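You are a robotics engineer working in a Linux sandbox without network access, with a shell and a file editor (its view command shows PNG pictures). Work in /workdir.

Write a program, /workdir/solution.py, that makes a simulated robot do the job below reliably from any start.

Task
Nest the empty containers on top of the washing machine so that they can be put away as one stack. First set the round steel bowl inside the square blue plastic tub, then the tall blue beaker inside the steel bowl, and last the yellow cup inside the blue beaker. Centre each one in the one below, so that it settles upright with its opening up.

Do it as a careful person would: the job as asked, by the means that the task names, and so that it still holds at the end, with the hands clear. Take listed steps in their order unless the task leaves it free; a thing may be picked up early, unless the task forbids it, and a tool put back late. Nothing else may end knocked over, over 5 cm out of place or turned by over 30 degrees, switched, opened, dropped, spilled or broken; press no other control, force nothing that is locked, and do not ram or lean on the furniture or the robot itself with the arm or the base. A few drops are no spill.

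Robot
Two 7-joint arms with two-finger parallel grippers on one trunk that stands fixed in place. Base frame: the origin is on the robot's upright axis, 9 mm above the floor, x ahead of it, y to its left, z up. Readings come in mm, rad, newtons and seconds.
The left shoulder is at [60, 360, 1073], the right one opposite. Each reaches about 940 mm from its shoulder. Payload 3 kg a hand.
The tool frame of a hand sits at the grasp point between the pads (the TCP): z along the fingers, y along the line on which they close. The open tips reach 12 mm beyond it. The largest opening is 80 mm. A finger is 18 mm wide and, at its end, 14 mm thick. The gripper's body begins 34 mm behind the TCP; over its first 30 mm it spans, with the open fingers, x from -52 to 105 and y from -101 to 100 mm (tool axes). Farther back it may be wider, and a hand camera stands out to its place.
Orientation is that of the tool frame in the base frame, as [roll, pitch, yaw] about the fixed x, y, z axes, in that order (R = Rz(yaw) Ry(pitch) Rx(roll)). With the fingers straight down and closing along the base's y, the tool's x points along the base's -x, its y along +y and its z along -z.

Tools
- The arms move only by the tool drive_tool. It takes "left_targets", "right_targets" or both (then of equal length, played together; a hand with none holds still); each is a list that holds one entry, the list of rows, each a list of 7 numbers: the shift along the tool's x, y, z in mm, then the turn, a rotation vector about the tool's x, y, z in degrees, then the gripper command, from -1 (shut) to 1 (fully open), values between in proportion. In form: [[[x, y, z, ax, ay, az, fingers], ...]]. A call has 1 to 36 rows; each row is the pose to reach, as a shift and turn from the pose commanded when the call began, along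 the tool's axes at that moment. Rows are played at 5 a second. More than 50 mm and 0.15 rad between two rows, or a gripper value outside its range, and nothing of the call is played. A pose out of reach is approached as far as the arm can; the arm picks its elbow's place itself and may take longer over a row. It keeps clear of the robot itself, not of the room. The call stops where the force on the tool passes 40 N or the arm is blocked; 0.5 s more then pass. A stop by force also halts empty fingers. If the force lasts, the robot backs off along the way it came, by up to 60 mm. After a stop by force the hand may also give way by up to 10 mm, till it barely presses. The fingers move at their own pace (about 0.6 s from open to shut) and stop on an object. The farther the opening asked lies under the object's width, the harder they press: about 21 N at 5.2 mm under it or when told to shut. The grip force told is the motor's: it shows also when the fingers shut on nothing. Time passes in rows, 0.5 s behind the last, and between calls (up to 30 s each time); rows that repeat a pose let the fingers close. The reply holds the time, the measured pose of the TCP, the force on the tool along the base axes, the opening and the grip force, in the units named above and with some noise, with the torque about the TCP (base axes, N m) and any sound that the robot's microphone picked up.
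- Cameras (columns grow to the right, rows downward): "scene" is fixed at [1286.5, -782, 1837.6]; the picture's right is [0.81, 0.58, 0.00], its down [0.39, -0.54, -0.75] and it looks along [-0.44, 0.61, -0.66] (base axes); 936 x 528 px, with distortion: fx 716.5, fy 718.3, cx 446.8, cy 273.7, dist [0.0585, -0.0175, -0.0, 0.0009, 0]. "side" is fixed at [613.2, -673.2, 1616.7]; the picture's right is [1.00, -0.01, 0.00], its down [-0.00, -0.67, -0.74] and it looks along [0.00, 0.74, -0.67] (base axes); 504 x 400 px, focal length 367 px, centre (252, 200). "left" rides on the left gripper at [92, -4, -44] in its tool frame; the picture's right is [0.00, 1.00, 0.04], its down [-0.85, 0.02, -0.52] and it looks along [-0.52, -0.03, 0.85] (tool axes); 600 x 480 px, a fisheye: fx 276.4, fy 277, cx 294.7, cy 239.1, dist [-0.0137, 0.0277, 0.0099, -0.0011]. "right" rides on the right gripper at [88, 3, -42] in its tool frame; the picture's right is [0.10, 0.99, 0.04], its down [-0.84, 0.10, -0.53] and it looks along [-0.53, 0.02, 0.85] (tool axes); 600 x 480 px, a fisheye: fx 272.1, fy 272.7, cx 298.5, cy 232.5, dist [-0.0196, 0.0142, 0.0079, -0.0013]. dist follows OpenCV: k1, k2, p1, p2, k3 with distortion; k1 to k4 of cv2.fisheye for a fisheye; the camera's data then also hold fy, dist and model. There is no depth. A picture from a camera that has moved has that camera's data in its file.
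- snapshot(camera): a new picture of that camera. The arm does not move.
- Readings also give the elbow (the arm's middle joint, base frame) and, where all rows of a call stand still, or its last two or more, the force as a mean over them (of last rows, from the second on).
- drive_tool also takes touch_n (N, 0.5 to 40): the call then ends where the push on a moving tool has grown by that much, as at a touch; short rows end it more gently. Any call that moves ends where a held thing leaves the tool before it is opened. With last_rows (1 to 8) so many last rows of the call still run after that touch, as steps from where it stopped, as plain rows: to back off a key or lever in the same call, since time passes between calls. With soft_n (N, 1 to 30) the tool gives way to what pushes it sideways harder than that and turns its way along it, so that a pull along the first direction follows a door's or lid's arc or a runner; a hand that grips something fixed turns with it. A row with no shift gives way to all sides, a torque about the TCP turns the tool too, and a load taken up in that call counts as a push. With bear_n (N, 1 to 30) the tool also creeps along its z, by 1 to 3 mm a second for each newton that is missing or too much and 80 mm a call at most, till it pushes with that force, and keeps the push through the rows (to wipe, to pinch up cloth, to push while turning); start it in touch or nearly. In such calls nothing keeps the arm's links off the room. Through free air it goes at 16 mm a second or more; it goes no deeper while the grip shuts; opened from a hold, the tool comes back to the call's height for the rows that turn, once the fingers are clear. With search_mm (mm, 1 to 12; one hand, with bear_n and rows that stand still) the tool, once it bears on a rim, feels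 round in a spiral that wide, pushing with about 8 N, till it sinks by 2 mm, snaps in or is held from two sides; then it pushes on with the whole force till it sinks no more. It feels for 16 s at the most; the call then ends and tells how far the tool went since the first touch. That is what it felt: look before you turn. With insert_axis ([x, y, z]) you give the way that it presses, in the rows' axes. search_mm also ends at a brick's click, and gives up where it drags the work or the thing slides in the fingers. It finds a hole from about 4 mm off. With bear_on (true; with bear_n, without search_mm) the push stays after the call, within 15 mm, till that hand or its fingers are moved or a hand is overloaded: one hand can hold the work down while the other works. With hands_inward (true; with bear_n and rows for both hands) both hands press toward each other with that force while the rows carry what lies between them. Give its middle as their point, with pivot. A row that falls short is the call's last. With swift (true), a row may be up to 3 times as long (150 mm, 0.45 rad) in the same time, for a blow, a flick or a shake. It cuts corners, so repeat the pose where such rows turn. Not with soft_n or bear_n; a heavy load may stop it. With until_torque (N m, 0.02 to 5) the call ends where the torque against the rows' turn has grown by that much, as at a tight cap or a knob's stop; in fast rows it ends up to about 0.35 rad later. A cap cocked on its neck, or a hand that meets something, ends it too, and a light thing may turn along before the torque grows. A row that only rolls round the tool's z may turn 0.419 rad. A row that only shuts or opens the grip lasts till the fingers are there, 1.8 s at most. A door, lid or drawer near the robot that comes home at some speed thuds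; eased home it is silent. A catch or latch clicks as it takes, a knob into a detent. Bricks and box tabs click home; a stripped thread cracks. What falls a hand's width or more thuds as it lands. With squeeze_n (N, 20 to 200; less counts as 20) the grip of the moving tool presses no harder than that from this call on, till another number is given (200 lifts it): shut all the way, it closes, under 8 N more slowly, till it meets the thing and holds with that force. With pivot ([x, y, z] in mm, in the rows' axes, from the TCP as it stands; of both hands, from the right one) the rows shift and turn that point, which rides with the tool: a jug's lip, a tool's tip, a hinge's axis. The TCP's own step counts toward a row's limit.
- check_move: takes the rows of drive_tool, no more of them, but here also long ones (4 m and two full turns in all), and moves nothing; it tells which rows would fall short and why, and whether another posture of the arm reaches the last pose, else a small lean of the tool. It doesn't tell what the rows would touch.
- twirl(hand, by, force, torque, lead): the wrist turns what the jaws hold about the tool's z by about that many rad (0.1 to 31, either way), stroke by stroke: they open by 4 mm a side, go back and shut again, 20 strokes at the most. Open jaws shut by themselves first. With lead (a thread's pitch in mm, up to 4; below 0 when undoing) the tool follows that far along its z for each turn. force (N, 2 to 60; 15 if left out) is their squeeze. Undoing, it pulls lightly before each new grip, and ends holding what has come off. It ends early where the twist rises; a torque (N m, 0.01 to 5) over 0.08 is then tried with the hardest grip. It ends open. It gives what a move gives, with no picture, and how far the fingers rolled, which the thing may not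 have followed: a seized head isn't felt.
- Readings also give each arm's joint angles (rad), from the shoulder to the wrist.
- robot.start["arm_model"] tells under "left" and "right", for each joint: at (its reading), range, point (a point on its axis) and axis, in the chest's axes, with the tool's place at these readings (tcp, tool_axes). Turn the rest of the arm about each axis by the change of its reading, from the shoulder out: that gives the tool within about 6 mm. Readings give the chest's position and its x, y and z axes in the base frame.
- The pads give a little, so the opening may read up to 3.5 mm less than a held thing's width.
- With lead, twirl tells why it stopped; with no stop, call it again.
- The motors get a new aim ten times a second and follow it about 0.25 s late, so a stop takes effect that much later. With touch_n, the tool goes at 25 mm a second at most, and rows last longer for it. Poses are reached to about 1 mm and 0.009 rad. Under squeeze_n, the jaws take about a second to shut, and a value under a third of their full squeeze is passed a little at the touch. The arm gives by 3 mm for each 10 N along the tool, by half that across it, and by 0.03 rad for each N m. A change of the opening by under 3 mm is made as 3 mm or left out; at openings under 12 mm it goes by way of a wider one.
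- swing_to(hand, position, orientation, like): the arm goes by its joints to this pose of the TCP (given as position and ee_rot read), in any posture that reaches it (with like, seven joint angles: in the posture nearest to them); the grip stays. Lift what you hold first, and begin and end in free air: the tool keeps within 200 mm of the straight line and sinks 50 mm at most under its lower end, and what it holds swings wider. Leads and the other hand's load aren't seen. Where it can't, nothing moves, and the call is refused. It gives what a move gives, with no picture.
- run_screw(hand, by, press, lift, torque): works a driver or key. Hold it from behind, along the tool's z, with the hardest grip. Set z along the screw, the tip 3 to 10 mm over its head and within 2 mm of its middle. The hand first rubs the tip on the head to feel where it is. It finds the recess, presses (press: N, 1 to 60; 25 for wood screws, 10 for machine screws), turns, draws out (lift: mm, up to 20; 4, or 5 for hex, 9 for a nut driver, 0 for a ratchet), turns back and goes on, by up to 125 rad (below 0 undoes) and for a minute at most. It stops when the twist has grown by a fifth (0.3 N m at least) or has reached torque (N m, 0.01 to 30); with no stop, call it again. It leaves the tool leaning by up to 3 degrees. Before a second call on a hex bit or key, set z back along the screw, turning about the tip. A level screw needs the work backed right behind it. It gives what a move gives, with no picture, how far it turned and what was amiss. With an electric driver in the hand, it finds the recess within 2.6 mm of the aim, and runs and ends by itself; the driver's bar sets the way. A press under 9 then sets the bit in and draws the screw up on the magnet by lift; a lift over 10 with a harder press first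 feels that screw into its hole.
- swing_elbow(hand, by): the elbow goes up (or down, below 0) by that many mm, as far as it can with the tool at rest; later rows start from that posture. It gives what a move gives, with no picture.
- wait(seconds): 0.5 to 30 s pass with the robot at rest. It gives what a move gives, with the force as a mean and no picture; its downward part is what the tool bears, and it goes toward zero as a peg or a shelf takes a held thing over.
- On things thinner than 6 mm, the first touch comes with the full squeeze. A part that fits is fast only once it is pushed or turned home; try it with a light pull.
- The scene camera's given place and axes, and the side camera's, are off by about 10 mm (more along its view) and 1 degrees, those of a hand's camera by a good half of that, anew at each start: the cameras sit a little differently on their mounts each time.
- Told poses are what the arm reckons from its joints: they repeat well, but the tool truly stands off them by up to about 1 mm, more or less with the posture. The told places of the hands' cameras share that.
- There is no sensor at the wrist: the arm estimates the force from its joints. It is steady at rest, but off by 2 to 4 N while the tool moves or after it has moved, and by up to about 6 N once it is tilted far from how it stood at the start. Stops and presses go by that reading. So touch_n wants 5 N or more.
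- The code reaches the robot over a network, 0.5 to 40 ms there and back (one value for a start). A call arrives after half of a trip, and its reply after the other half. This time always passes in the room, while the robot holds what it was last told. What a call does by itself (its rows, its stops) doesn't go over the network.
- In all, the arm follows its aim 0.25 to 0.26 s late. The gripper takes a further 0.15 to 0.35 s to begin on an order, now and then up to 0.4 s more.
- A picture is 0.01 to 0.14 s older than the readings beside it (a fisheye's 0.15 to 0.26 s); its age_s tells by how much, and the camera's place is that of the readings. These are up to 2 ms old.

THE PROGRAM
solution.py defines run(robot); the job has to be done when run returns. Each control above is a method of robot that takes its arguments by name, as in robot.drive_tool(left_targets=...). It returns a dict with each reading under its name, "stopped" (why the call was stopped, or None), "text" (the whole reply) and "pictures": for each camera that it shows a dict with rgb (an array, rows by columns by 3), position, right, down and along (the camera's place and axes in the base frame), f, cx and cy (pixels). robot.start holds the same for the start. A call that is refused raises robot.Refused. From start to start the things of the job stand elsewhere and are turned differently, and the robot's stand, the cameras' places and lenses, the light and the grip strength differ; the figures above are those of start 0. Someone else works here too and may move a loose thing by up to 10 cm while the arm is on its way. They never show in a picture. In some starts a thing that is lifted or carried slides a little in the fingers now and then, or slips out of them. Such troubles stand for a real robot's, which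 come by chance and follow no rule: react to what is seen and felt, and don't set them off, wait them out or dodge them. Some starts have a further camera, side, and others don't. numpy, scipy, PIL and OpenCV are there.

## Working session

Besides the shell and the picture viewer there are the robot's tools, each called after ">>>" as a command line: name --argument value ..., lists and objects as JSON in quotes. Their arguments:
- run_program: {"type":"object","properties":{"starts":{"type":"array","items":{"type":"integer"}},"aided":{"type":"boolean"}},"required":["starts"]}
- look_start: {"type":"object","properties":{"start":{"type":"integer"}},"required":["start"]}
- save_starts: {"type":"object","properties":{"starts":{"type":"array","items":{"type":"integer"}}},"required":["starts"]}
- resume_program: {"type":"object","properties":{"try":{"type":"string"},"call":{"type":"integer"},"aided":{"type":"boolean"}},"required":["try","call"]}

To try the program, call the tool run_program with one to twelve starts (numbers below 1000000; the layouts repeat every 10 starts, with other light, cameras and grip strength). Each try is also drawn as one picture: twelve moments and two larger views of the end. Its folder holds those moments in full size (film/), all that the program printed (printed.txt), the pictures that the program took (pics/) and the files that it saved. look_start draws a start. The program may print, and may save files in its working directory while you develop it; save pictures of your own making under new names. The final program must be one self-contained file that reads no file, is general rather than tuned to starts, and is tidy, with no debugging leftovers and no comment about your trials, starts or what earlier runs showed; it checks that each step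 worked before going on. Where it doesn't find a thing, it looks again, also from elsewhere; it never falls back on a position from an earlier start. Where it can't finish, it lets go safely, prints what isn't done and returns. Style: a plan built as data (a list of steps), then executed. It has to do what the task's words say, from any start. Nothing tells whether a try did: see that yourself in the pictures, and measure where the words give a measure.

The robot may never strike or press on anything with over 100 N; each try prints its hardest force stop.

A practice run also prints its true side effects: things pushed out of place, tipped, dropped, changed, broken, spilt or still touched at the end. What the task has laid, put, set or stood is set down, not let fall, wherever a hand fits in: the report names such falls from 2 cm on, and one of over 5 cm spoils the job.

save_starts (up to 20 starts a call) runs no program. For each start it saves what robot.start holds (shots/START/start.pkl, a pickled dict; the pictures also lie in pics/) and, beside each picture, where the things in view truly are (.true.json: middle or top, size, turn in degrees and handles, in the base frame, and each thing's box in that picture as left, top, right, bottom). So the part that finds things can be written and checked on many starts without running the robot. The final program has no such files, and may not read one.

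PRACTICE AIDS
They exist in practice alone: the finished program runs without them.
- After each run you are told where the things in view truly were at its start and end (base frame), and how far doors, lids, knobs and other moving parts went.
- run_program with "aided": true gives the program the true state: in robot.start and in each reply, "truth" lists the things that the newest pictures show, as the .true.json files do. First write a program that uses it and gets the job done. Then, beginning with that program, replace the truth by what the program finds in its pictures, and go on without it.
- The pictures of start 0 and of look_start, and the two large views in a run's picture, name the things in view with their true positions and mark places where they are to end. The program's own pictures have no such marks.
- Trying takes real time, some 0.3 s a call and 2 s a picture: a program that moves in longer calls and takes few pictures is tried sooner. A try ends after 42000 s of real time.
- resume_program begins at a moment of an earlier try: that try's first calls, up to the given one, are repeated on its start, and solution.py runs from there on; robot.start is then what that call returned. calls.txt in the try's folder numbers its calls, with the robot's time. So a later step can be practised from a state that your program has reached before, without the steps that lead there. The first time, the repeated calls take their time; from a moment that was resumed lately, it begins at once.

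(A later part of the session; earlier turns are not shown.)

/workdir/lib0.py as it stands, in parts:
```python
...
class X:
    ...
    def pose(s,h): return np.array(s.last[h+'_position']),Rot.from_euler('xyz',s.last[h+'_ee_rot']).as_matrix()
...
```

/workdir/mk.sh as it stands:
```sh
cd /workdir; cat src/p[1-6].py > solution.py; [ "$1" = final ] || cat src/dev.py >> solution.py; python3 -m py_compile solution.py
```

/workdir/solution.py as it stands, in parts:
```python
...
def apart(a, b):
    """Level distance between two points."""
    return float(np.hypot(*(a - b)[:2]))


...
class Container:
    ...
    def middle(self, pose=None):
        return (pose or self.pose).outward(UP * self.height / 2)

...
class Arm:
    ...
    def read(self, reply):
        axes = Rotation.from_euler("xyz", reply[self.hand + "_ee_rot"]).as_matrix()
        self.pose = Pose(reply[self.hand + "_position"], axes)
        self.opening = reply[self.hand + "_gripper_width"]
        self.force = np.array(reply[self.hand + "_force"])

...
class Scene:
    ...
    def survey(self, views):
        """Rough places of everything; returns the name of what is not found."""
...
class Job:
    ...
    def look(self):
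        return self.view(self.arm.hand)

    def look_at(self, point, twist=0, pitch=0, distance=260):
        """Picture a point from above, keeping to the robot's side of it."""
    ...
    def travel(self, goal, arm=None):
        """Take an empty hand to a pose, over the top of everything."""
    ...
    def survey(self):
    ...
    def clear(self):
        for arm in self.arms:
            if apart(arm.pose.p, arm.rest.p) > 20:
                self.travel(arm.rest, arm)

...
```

View /workdir/pics/a.png

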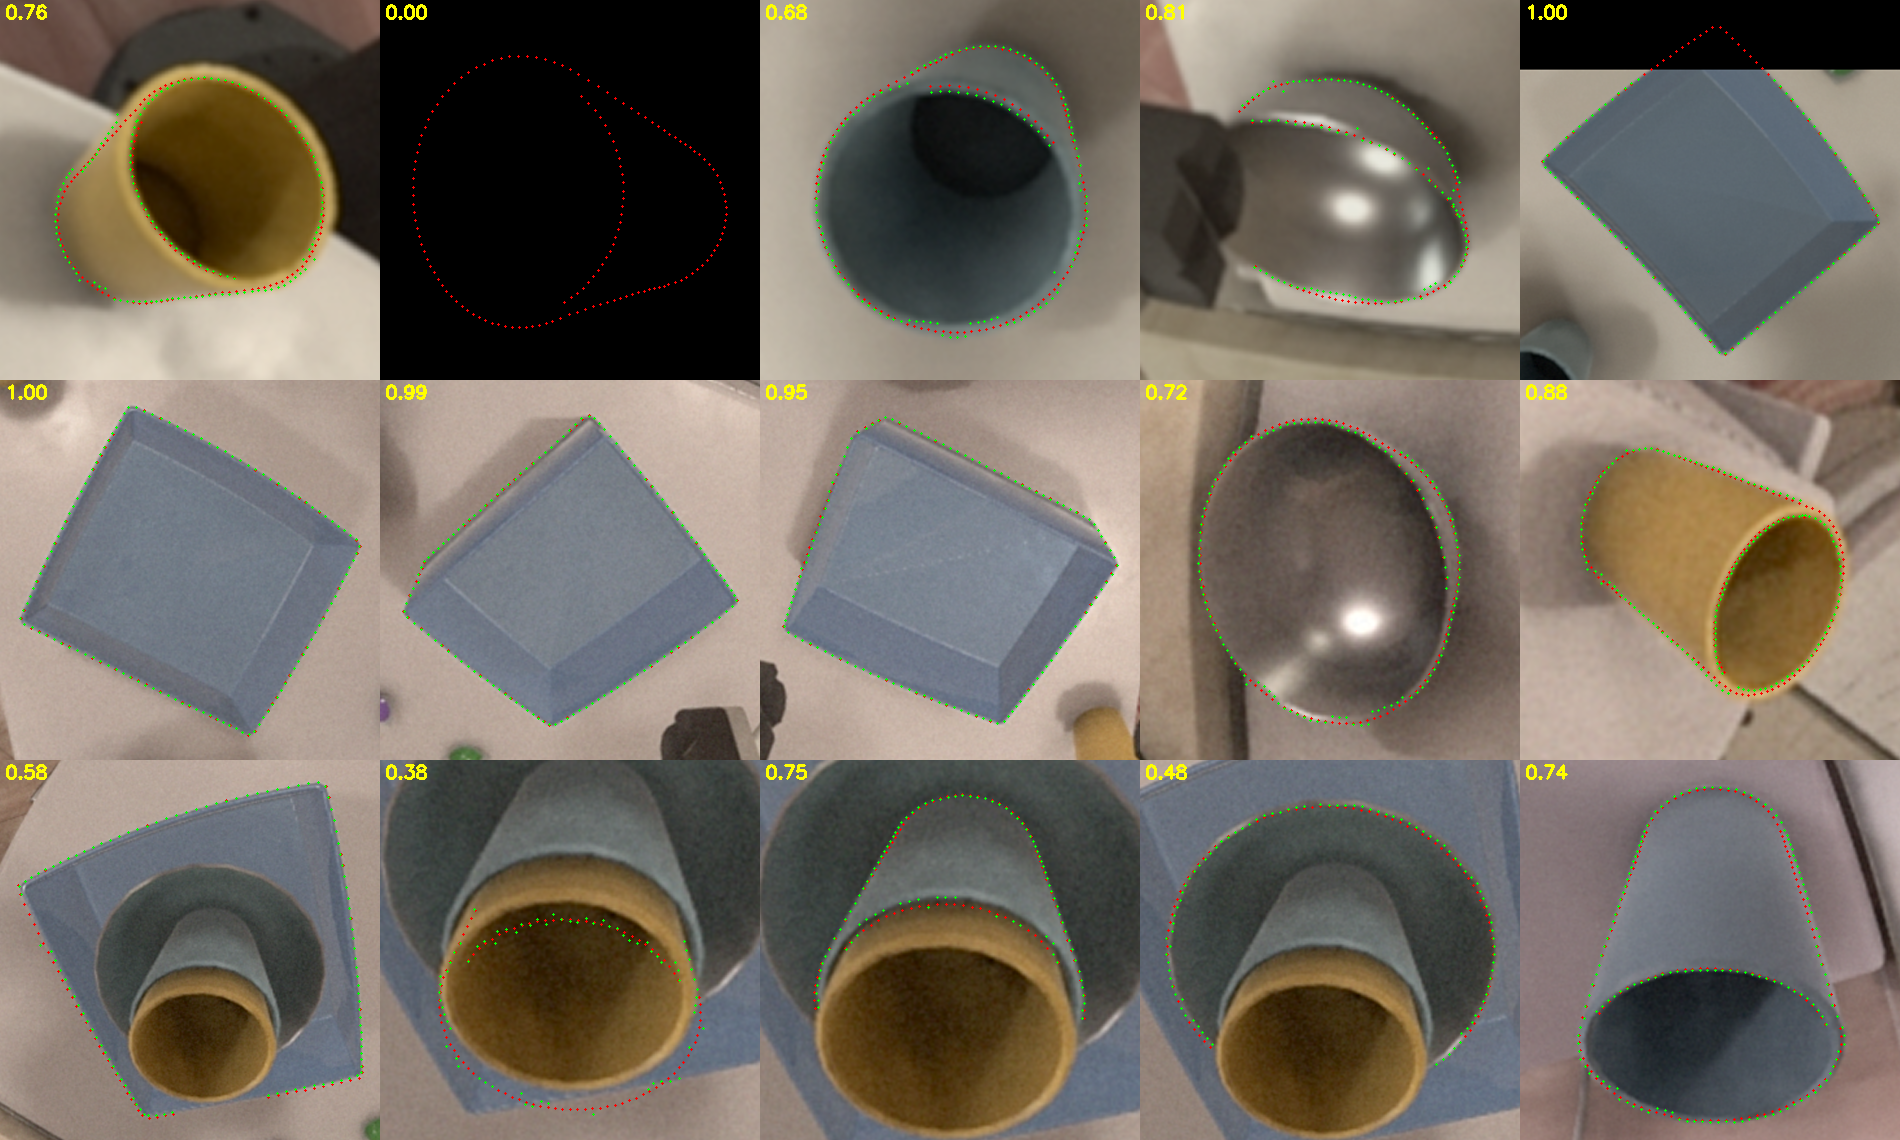

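```bash
cd /workdir; sh mk.sh; cat >> solution.py <<'E'
TRAVEL_HEIGHT=150
def run(robot):
    j=Job(robot); j.survey(); sc=j.scene
    for arm,k in zip(j.arms,('beaker','bowl')):
        if apart(arm.shoulder,sc.things[k].pose.p)>900: continue
        for o in j.arms:
            if o is not arm: j.travel(o.rest,o)
        j.arm=arm; f=(sc.things[k].middle()+2*sc.things['tub'].middle())/3; i=np.sign(arm.shoulder[1])
        for tw,p,d in ((80,-15,330),(80,0,200),(30,25,330),(0,25,200),(0,-15,190),(0,-10,380),(-60,20,260),(-100,-20,300),(-100,0,200)):
            j.look_at(f,tw*i,p,d)
        robot.wait(seconds=1); arm.read(robot.wait(seconds=0.5)); j.look()
    j.clear()
E
```

```text
(no output)
```

>>> run_program --starts '[10,11,12,13,14,15,17,19]' --aided true

```text
start 10: the program ran to its end; ended at 97 s after 47 calls; force stops 0; side effects: none; picture: runs/008_start10/film.png
truly, at the start (base frame, mm): steel bowl middle [857.0, -237.0, 869.0], turned -107.0 degrees; dryer cup top [749.0, -41.0, 845.0], turned 99.0 degrees; tooth mug middle [831.0, 354.0, 889.0], turned 77.0 degrees; soda bowl top [857.0, -237.0, 845.0], turned -107.0 degrees; rinsing cup middle [532.0, 26.0, 879.0], turned -62.0 degrees; tooth mug top [831.0, 354.0, 846.0], turned 77.0 degrees; toothpaste tube middle [689.0, 565.0, 1352.0], turned -48.0 degrees; serum pump bottle middle [644.0, 610.0, 1315.0], turned -51.0 degrees; lip balm jar lid middle [598.0, 664.0, 1299.0], turned -53.0 degrees; dryer water tank middle [749.0, -41.0, 876.0], turned 99.0 degrees; basin tap lever middle [632.0, 676.0, 984.0], turned to -0.0 degrees (shut 0.0, open 22.0)
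truly, at the end (base frame, mm): steel bowl middle [857.0, -237.0, 869.0], turned -107.0 degrees; dryer cup top [749.0, -41.0, 845.0], turned 99.0 degrees; tooth mug middle [831.0, 354.0, 889.0], turned 77.0 degrees; soda bowl top [857.0, -237.0, 845.0], turned -107.0 degrees; rinsing cup middle [532.0, 26.0, 879.0], turned -62.0 degrees; tooth mug top [831.0, 354.0, 846.0], turned 77.0 degrees; lip balm jar middle [598.0, 664.0, 1289.0], turned -53.0 degrees; lip balm jar lid middle [598.0, 664.0, 1299.0], turned -53.0 degrees; serum pump bottle middle [644.0, 610.0, 1315.0], turned -51.0 degrees; toothpaste tube middle [689.0, 565.0, 1352.0], turned -48.0 degrees; basin tap lever middle [632.0, 676.0, 984.0], turned to -0.0 degrees (shut 0.0, open 22.0); cough syrup bottle middle [490.0, 789.0, 1323.0], turned -29.0 degrees; right shower door middle [245.0, 864.0, 1168.0], turned to 26.6 degrees (shut 0.0, open 36.0)
truly, parts that move: basin tap lever turns from 0 (shut) to 22 (open) degrees: -0 at the start, -0 to -0 on the way, -0 at the end; washing machine detergent drawer slides from 0 (shut) to 240 (open) mm: 0 at the start, 0 to 0 on the way, 0 at the end; washing machine programme dial turns from 0 (shut) to 240 (open) degrees: -0 at the start, -0 to -0 on the way, -0 at the end; washer water valve turns from -90 (shut) to 0 (open) degrees: 0 at the start, 0 to 0 on the way, 0 at the end; sensor soap dispenser power button slides from 0 (shut) to 3 (open) mm: -0 at the start, -0 to -0 on the way, -0 at the end; right shower door turns from 0 (shut) to 36 (open) degrees: 26.6 at the start, 26.6 to 26.6 on the way, 26.6 at the end; washing machine start button slides from 0 (shut) to 3 (open) mm: -0 at the start, -0 to -0 on the way, -0 at the end

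start 11: the program ran to its end; ended at 100 s after 47 calls; force stops 0; side effects: none; picture: runs/008_start11/film.png
truly, at the start (base frame, mm): steel bowl middle [845.0, -31.0, 883.0], turned 71.0 degrees; dryer cup top [744.0, 154.0, 859.0], turned 50.0 degrees; tooth mug middle [771.0, 326.0, 902.0], turned 66.0 degrees; soda bowl top [845.0, -31.0, 859.0], turned 71.0 degrees; rinsing cup middle [552.0, 157.0, 892.0], turned -1.0 degrees; tooth mug top [771.0, 326.0, 860.0], turned 66.0 degrees; washing machine programme dial middle [637.0, -26.0, 767.0], turned to -0.0 degrees (shut 0.0, open 240.0); dryer water tank middle [744.0, 154.0, 890.0], turned 50.0 degrees
truly, at the end (base frame, mm): steel bowl middle [845.0, -31.0, 883.0], turned 71.0 degrees; dryer cup top [744.0, 154.0, 859.0], turned 50.0 degrees; tooth mug middle [771.0, 326.0, 902.0], turned 66.0 degrees; soda bowl top [845.0, -31.0, 859.0], turned 71.0 degrees; rinsing cup middle [552.0, 157.0, 892.0], turned -1.0 degrees; tooth mug top [771.0, 326.0, 860.0], turned 66.0 degrees; toothpaste tube middle [577.0, 706.0, 1366.0], turned -37.0 degrees; basin tap lever middle [500.0, 804.0, 998.0], turned to -0.0 degrees (shut 0.0, open 22.0)
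truly, parts that move: washing machine programme dial turns from 0 (shut) to 240 (open) degrees: -0 at the start, -0 to -0 on the way, -0 at the end; washing machine detergent drawer slides from 0 (shut) to 240 (open) mm: 0 at the start, 0 to 0 on the way, 0 at the end; basin tap lever turns from 0 (shut) to 22 (open) degrees: -0 at the start, -0 to -0 on the way, -0 at the end; washing machine start button slides from 0 (shut) to 3 (open) mm: -0 at the start, -0 to -0 on the way, -0 at the end

start 12: the program ran to its end; ended at 100 s after 47 calls; force stops 0; side effects: none; picture: runs/008_start12/film.png
truly, at the start (base frame, mm): steel bowl middle [905.0, -259.0, 873.0], turned 41.0 degrees; dryer cup top [760.0, 9.0, 849.0], turned -141.0 degrees; tooth mug middle [809.0, 259.0, 893.0], turned 37.0 degrees; soda bowl top [905.0, -259.0, 849.0], turned 41.0 degrees; rinsing cup middle [655.0, -72.0, 883.0], turned -130.0 degrees; tooth mug top [809.0, 259.0, 850.0], turned 37.0 degrees; toothpaste tube middle [700.0, 567.0, 1356.0], turned -48.0 degrees; serum pump bottle middle [655.0, 612.0, 1319.0], turned -51.0 degrees; washing machine programme dial middle [627.0, -163.0, 757.0], turned to -0.0 degrees (shut 0.0, open 240.0); dryer water tank middle [760.0, 9.0, 880.0], turned -141.0 degrees
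truly, at the end (base frame, mm): steel bowl middle [905.0, -259.0, 873.0], turned 41.0 degrees; dryer cup top [760.0, 9.0, 849.0], turned -141.0 degrees; tooth mug middle [809.0, 259.0, 893.0], turned 37.0 degrees; soda bowl top [905.0, -259.0, 849.0], turned 41.0 degrees; rinsing cup middle [655.0, -72.0, 883.0], turned -130.0 degrees; tooth mug top [809.0, 259.0, 850.0], turned 37.0 degrees; serum pump bottle middle [655.0, 612.0, 1319.0], turned -51.0 degrees; toothpaste tube middle [700.0, 567.0, 1356.0], turned -48.0 degrees; basin tap lever middle [642.0, 678.0, 988.0], turned to -0.0 degrees (shut 0.0, open 22.0); right shower door middle [253.0, 862.0, 1172.0], turned to 26.6 degrees (shut 0.0, open 36.0)
truly, parts that move: washing machine programme dial turns from 0 (shut) to 240 (open) degrees: -0 at the start, -0 to -0 on the way, -0 at the end; washing machine detergent drawer slides from 0 (shut) to 240 (open) mm: 0 at the start, 0 to 0 on the way, 0 at the end; washer water valve turns from -90 (shut) to 0 (open) degrees: 0 at the start, 0 to 0 on the way, 0 at the end; basin tap lever turns from 0 (shut) to 22 (open) degrees: -0 at the start, -0 to -0 on the way, -0 at the end; right shower door turns from 0 (shut) to 36 (open) degrees: 26.6 at the start, 26.6 to 26.6 on the way, 26.6 at the end; washing machine start button slides from 0 (shut) to 3 (open) mm: -0 at the start, -0 to -0 on the way, -0 at the end; sensor soap dispenser power button slides from 0 (shut) to 3 (open) mm: -0 at the start, -0 to -0 on the way, -0 at the end

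start 13: the program ran to its end; ended at 100 s after 47 calls; force stops 0; side effects: none; picture: runs/008_start13/film.png
truly, at the start (base frame, mm): steel bowl middle [869.0, -106.0, 884.0], turned 2.0 degrees; dryer cup top [717.0, 88.0, 860.0], turned 156.0 degrees; tooth mug middle [832.0, 328.0, 904.0], turned -124.0 degrees; soda bowl top [869.0, -106.0, 860.0], turned 2.0 degrees; rinsing cup middle [548.0, 273.0, 894.0], turned -145.0 degrees; tooth mug top [832.0, 328.0, 861.0], turned -124.0 degrees; toothpaste tube middle [590.0, 646.0, 1367.0], turned -43.0 degrees; serum pump bottle middle [542.0, 687.0, 1330.0], turned -46.0 degrees; serum pump bottle pump middle [539.0, 685.0, 1396.0], slid to -0.0 (shut 0.0, open 12.0); lip balm jar middle [491.0, 736.0, 1304.0], turned -47.0 degrees; lip balm jar lid middle [491.0, 736.0, 1315.0], turned -47.0 degrees; basin tap lever middle [523.0, 752.0, 1000.0], turned to -0.0 degrees (shut 0.0, open 22.0); dryer water tank middle [717.0, 88.0, 891.0], turned 156.0 degrees; washing machine programme dial middle [577.0, -88.0, 768.0], turned to -0.0 degrees (shut 0.0, open 240.0); sensor soap dispenser power button middle [1044.0, -152.0, 1060.0], slid to -0.0 (shut 0.0, open 3.0)
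truly, at the end (base frame, mm): steel bowl middle [869.0, -106.0, 884.0], turned 2.0 degrees; dryer cup top [717.0, 88.0, 860.0], turned 156.0 degrees; tooth mug middle [832.0, 328.0, 904.0], turned -124.0 degrees; soda bowl top [869.0, -106.0, 860.0], turned 2.0 degrees; rinsing cup middle [548.0, 273.0, 894.0], turned -145.0 degrees; tooth mug top [832.0, 328.0, 861.0], turned -124.0 degrees; lip balm jar middle [491.0, 736.0, 1304.0], turned -47.0 degrees; lip balm jar lid middle [491.0, 736.0, 1315.0], turned -47.0 degrees; serum pump bottle middle [542.0, 687.0, 1330.0], turned -46.0 degrees; basin tap lever middle [523.0, 752.0, 1000.0], turned to -0.0 degrees (shut 0.0, open 22.0); toothpaste tube middle [590.0, 646.0, 1367.0], turned -43.0 degrees; serum pump bottle pump middle [539.0, 685.0, 1396.0], slid to -0.0 (shut 0.0, open 12.0); cleaning cloth middle [428.0, 840.0, 869.0], its own corners [[333.0, 785.0, 830.0], [362.0, 861.0, 857.0], [545.0, 862.0, 869.0], [423.0, 796.0, 882.0]], 23% lying open; basin plug middle [607.0, 676.0, 867.0], turned -9.0 degrees; right shower door middle [120.0, 903.0, 1183.0], turned to 26.6 degrees (shut 0.0, open 36.0)
truly, parts that move: serum pump bottle pump slides from 0 (shut) to 12 (open) mm: -0 at the start, -0 to -0 on the way, -0 at the end; basin tap lever turns from 0 (shut) to 22 (open) degrees: -0 at the start, -0 to -0 on the way, -0 at the end; washing machine programme dial turns from 0 (shut) to 240 (open) degrees: -0 at the start, -0 to -0 on the way, -0 at the end; sensor soap dispenser power button slides from 0 (shut) to 3 (open) mm: -0 at the start, -0 to -0 on the way, -0 at the end; washer water valve turns from -90 (shut) to 0 (open) degrees: 0 at the start, 0 to 0 on the way, 0 at the end; washing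 machine detergent drawer slides from 0 (shut) to 240 (open) mm: 0 at the start, 0 to 0 on the way, 0 at the end; right shower door turns from 0 (shut) to 36 (open) degrees: 26.6 at the start, 26.6 to 26.6 on the way, 26.6 at the end; washing machine start button slides from 0 (shut) to 3 (open) mm: -0 at the start, -0 to -0 on the way, -0 at the end

start 14: the program ran to its end; ended at 66 s after 24 calls; force stops 0; side effects: none; picture: runs/008_start14/film.png
truly, at the start (base frame, mm): steel bowl middle [578.0, 415.0, 874.0], turned 102.0 degrees; dryer cup top [557.0, 638.0, 850.0], turned -16.0 degrees; tooth mug middle [472.0, 846.0, 893.0], turned 173.0 degrees; soda bowl top [578.0, 415.0, 850.0], turned 102.0 degrees; rinsing cup middle [373.0, 487.0, 883.0], turned 20.0 degrees; tooth mug top [472.0, 846.0, 851.0], turned 173.0 degrees; dryer water tank middle [557.0, 638.0, 881.0], turned -16.0 degrees
truly, at the end (base frame, mm): steel bowl middle [578.0, 415.0, 874.0], turned 102.0 degrees; dryer cup top [557.0, 638.0, 850.0], turned -16.0 degrees; tooth mug middle [472.0, 846.0, 893.0], turned 173.0 degrees; soda bowl top [578.0, 415.0, 850.0], turned 102.0 degrees; rinsing cup middle [373.0, 487.0, 883.0], turned 20.0 degrees; tooth mug top [472.0, 846.0, 851.0], turned 173.0 degrees; dryer water tank middle [557.0, 638.0, 881.0], turned -16.0 degrees; washing machine plug middle [479.0, 984.0, 1056.0], turned -7.0 degrees; toothpaste tube middle [66.0, 916.0, 1357.0], turned -5.0 degrees; serum pump bottle middle [3.0, 919.0, 1320.0], turned -8.0 degrees; laundry capsule middle [557.0, 836.0, 855.0], turned 57.0 degrees
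truly, parts that move: washer water valve turns from -90 (shut) to 0 (open) degrees: 0 at the start, 0 to 0 on the way, 0 at the end; sensor soap dispenser power button slides from 0 (shut) to 3 (open) mm: -0 at the start, -0 to -0 on the way, -0 at the end; washing machine programme dial turns from 0 (shut) to 240 (open) degrees: -0 at the start, -0 to -0 on the way, -0 at the end; washing machine detergent drawer slides from 0 (shut) to 240 (open) mm: 0 at the start, 0 to 0 on the way, 0 at the end

start 15: the program ran to its end; ended at 102 s after 47 calls; force stops 0; side effects: none; picture: runs/008_start15/film.png
truly, at the start (base frame, mm): steel bowl middle [765.0, -159.0, 871.0], turned 30.0 degrees; dryer cup top [856.0, 134.0, 847.0], turned 12.0 degrees; tooth mug middle [686.0, 82.0, 890.0], turned -112.0 degrees; soda bowl top [765.0, -159.0, 847.0], turned 30.0 degrees; rinsing cup middle [568.0, 4.0, 880.0], turned 24.0 degrees; tooth mug top [686.0, 82.0, 848.0], turned -112.0 degrees; toothpaste tube middle [689.0, 596.0, 1354.0], turned -49.0 degrees; serum pump bottle middle [646.0, 642.0, 1317.0], turned -52.0 degrees; lip balm jar lid middle [600.0, 696.0, 1301.0], turned -53.0 degrees; basin tap lever middle [635.0, 708.0, 986.0], turned to -0.0 degrees (shut 0.0, open 22.0); dryer water tank middle [856.0, 134.0, 878.0], turned 12.0 degrees; washing machine plug middle [1034.0, 359.0, 1053.0], turned -50.0 degrees; washing machine programme dial middle [598.0, -132.0, 755.0], turned to -0.0 degrees (shut 0.0, open 240.0); washing machine start button middle [764.0, -326.0, 741.0], slid to -0.0 (shut 0.0, open 3.0)
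truly, at the end (base frame, mm): steel bowl middle [765.0, -159.0, 871.0], turned 30.0 degrees; dryer cup top [856.0, 134.0, 847.0], turned 12.0 degrees; tooth mug middle [686.0, 82.0, 890.0], turned -112.0 degrees; soda bowl top [765.0, -159.0, 847.0], turned 30.0 degrees; rinsing cup middle [568.0, 4.0, 880.0], turned 24.0 degrees; tooth mug top [686.0, 82.0, 848.0], turned -112.0 degrees; lip balm jar lid middle [600.0, 696.0, 1301.0], turned -53.0 degrees; serum pump bottle middle [646.0, 642.0, 1317.0], turned -52.0 degrees; toothpaste tube middle [689.0, 596.0, 1354.0], turned -49.0 degrees; basin tap lever middle [635.0, 708.0, 986.0], turned to -0.0 degrees (shut 0.0, open 22.0); right shower door middle [250.0, 902.0, 1169.0], turned to 26.6 degrees (shut 0.0, open 36.0)
truly, parts that move: basin tap lever turns from 0 (shut) to 22 (open) degrees: -0 at the start, -0 to -0 on the way, -0 at the end; washing machine programme dial turns from 0 (shut) to 240 (open) degrees: -0 at the start, -0 to -0 on the way, -0 at the end; washing machine start button slides from 0 (shut) to 3 (open) mm: -0 at the start, -0 to -0 on the way, -0 at the end; washer water valve turns from -90 (shut) to 0 (open) degrees: 0 at the start, 0 to 0 on the way, 0 at the end; washing machine detergent drawer slides from 0 (shut) to 240 (open) mm: 0 at the start, 0 to 0 on the way, 0 at the end; right shower door turns from 0 (shut) to 36 (open) degrees: 26.6 at the start, 26.6 to 26.6 on the way, 26.6 at the end; sensor soap dispenser power button slides from 0 (shut) to 3 (open) mm: -0 at the start, -0 to -0 on the way, -0 at the end

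start 17: the program ran to its end; ended at 102 s after 47 calls; force stops 0; side effects: none; picture: runs/008_start17/film.png
truly, at the start (base frame, mm): steel bowl middle [793.0, -59.0, 879.0], turned -92.0 degrees; dryer cup top [716.0, 142.0, 855.0], turned 135.0 degrees; tooth mug middle [679.0, 296.0, 899.0], turned -84.0 degrees; soda bowl top [793.0, -59.0, 855.0], turned -92.0 degrees; rinsing cup middle [533.0, 155.0, 889.0], turned -24.0 degrees; tooth mug top [679.0, 296.0, 856.0], turned -84.0 degrees; dryer water tank middle [716.0, 142.0, 886.0], turned 135.0 degrees; washing machine programme dial middle [564.0, -100.0, 763.0], turned to -0.0 degrees (shut 0.0, open 240.0)
truly, at the end (base frame, mm): steel bowl middle [793.0, -59.0, 879.0], turned -92.0 degrees; dryer cup top [716.0, 142.0, 855.0], turned 135.0 degrees; tooth mug middle [679.0, 296.0, 899.0], turned -84.0 degrees; soda bowl top [793.0, -59.0, 855.0], turned -92.0 degrees; rinsing cup middle [533.0, 155.0, 889.0], turned -24.0 degrees; tooth mug top [679.0, 296.0, 856.0], turned -84.0 degrees; basin tap lever middle [578.0, 741.0, 994.0], turned to -0.0 degrees (shut 0.0, open 22.0)
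truly, parts that move: washing machine programme dial turns from 0 (shut) to 240 (open) degrees: -0 at the start, -0 to -0 on the way, -0 at the end; washer water valve turns from -90 (shut) to 0 (open) degrees: 0 at the start, 0 to 0 on the way, 0 at the end; washing machine detergent drawer slides from 0 (shut) to 240 (open) mm: 0 at the start, 0 to 0 on the way, 0 at the end; basin tap lever turns from 0 (shut) to 22 (open) degrees: -0 at the start, -0 to -0 on the way, -0 at the end; washing machine start button slides from 0 (shut) to 3 (open) mm: -0 at the start, -0 to -0 on the way, -0 at the end; sensor soap dispenser power button slides from 0 (shut) to 3 (open) mm: -0 at the start, -0 to -0 on the way, -0 at the end

start 19: the program ran to its end; ended at 101 s after 47 calls; force stops 0; side effects: none; picture: runs/008_start19/film.png
truly, at the start (base frame, mm): steel bowl middle [757.0, -124.0, 888.0], turned -88.0 degrees; dryer cup top [650.0, 193.0, 864.0], turned -123.0 degrees; tooth mug middle [762.0, 378.0, 907.0], turned -34.0 degrees; soda bowl top [757.0, -124.0, 864.0], turned -88.0 degrees; rinsing cup middle [608.0, -4.0, 897.0], turned 7.0 degrees; tooth mug top [762.0, 378.0, 865.0], turned -34.0 degrees; dryer water tank middle [650.0, 193.0, 895.0], turned -123.0 degrees; toothpaste tube middle [589.0, 650.0, 1371.0], turned -43.0 degrees; washing machine plug middle [957.0, 453.0, 1070.0], turned -44.0 degrees
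truly, at the end (base frame, mm): steel bowl middle [757.0, -124.0, 888.0], turned -88.0 degrees; dryer cup top [650.0, 193.0, 864.0], turned -123.0 degrees; tooth mug middle [762.0, 378.0, 907.0], turned -34.0 degrees; soda bowl top [757.0, -124.0, 864.0], turned -88.0 degrees; rinsing cup middle [608.0, -4.0, 897.0], turned 7.0 degrees; tooth mug top [762.0, 378.0, 865.0], turned -34.0 degrees; serum pump bottle middle [540.0, 691.0, 1334.0], turned -46.0 degrees; toothpaste tube middle [589.0, 650.0, 1371.0], turned -43.0 degrees; basin tap lever middle [522.0, 755.0, 1003.0], turned to -0.0 degrees (shut 0.0, open 22.0); basin plug middle [608.0, 745.0, 870.0], turned -6.0 degrees
truly, parts that move: washer water valve turns from -90 (shut) to 0 (open) degrees: 0 at the start, 0 to 0 on the way, 0 at the end; washing machine detergent drawer slides from 0 (shut) to 240 (open) mm: 0 at the start, 0 to 0 on the way, 0 at the end; washing machine programme dial turns from 0 (shut) to 240 (open) degrees: -0 at the start, -0 to -0 on the way, -0 at the end; basin tap lever turns from 0 (shut) to 22 (open) degrees: -0 at the start, -0 to -0 on the way, -0 at the end; sensor soap dispenser power button slides from 0 (shut) to 3 (open) mm: -0 at the start, -0 to -0 on the way, -0 at the end; washing machine start button slides from 0 (shut) to 3 (open) mm: -0 at the start, -0 to -0 on the way, -0 at the end
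```

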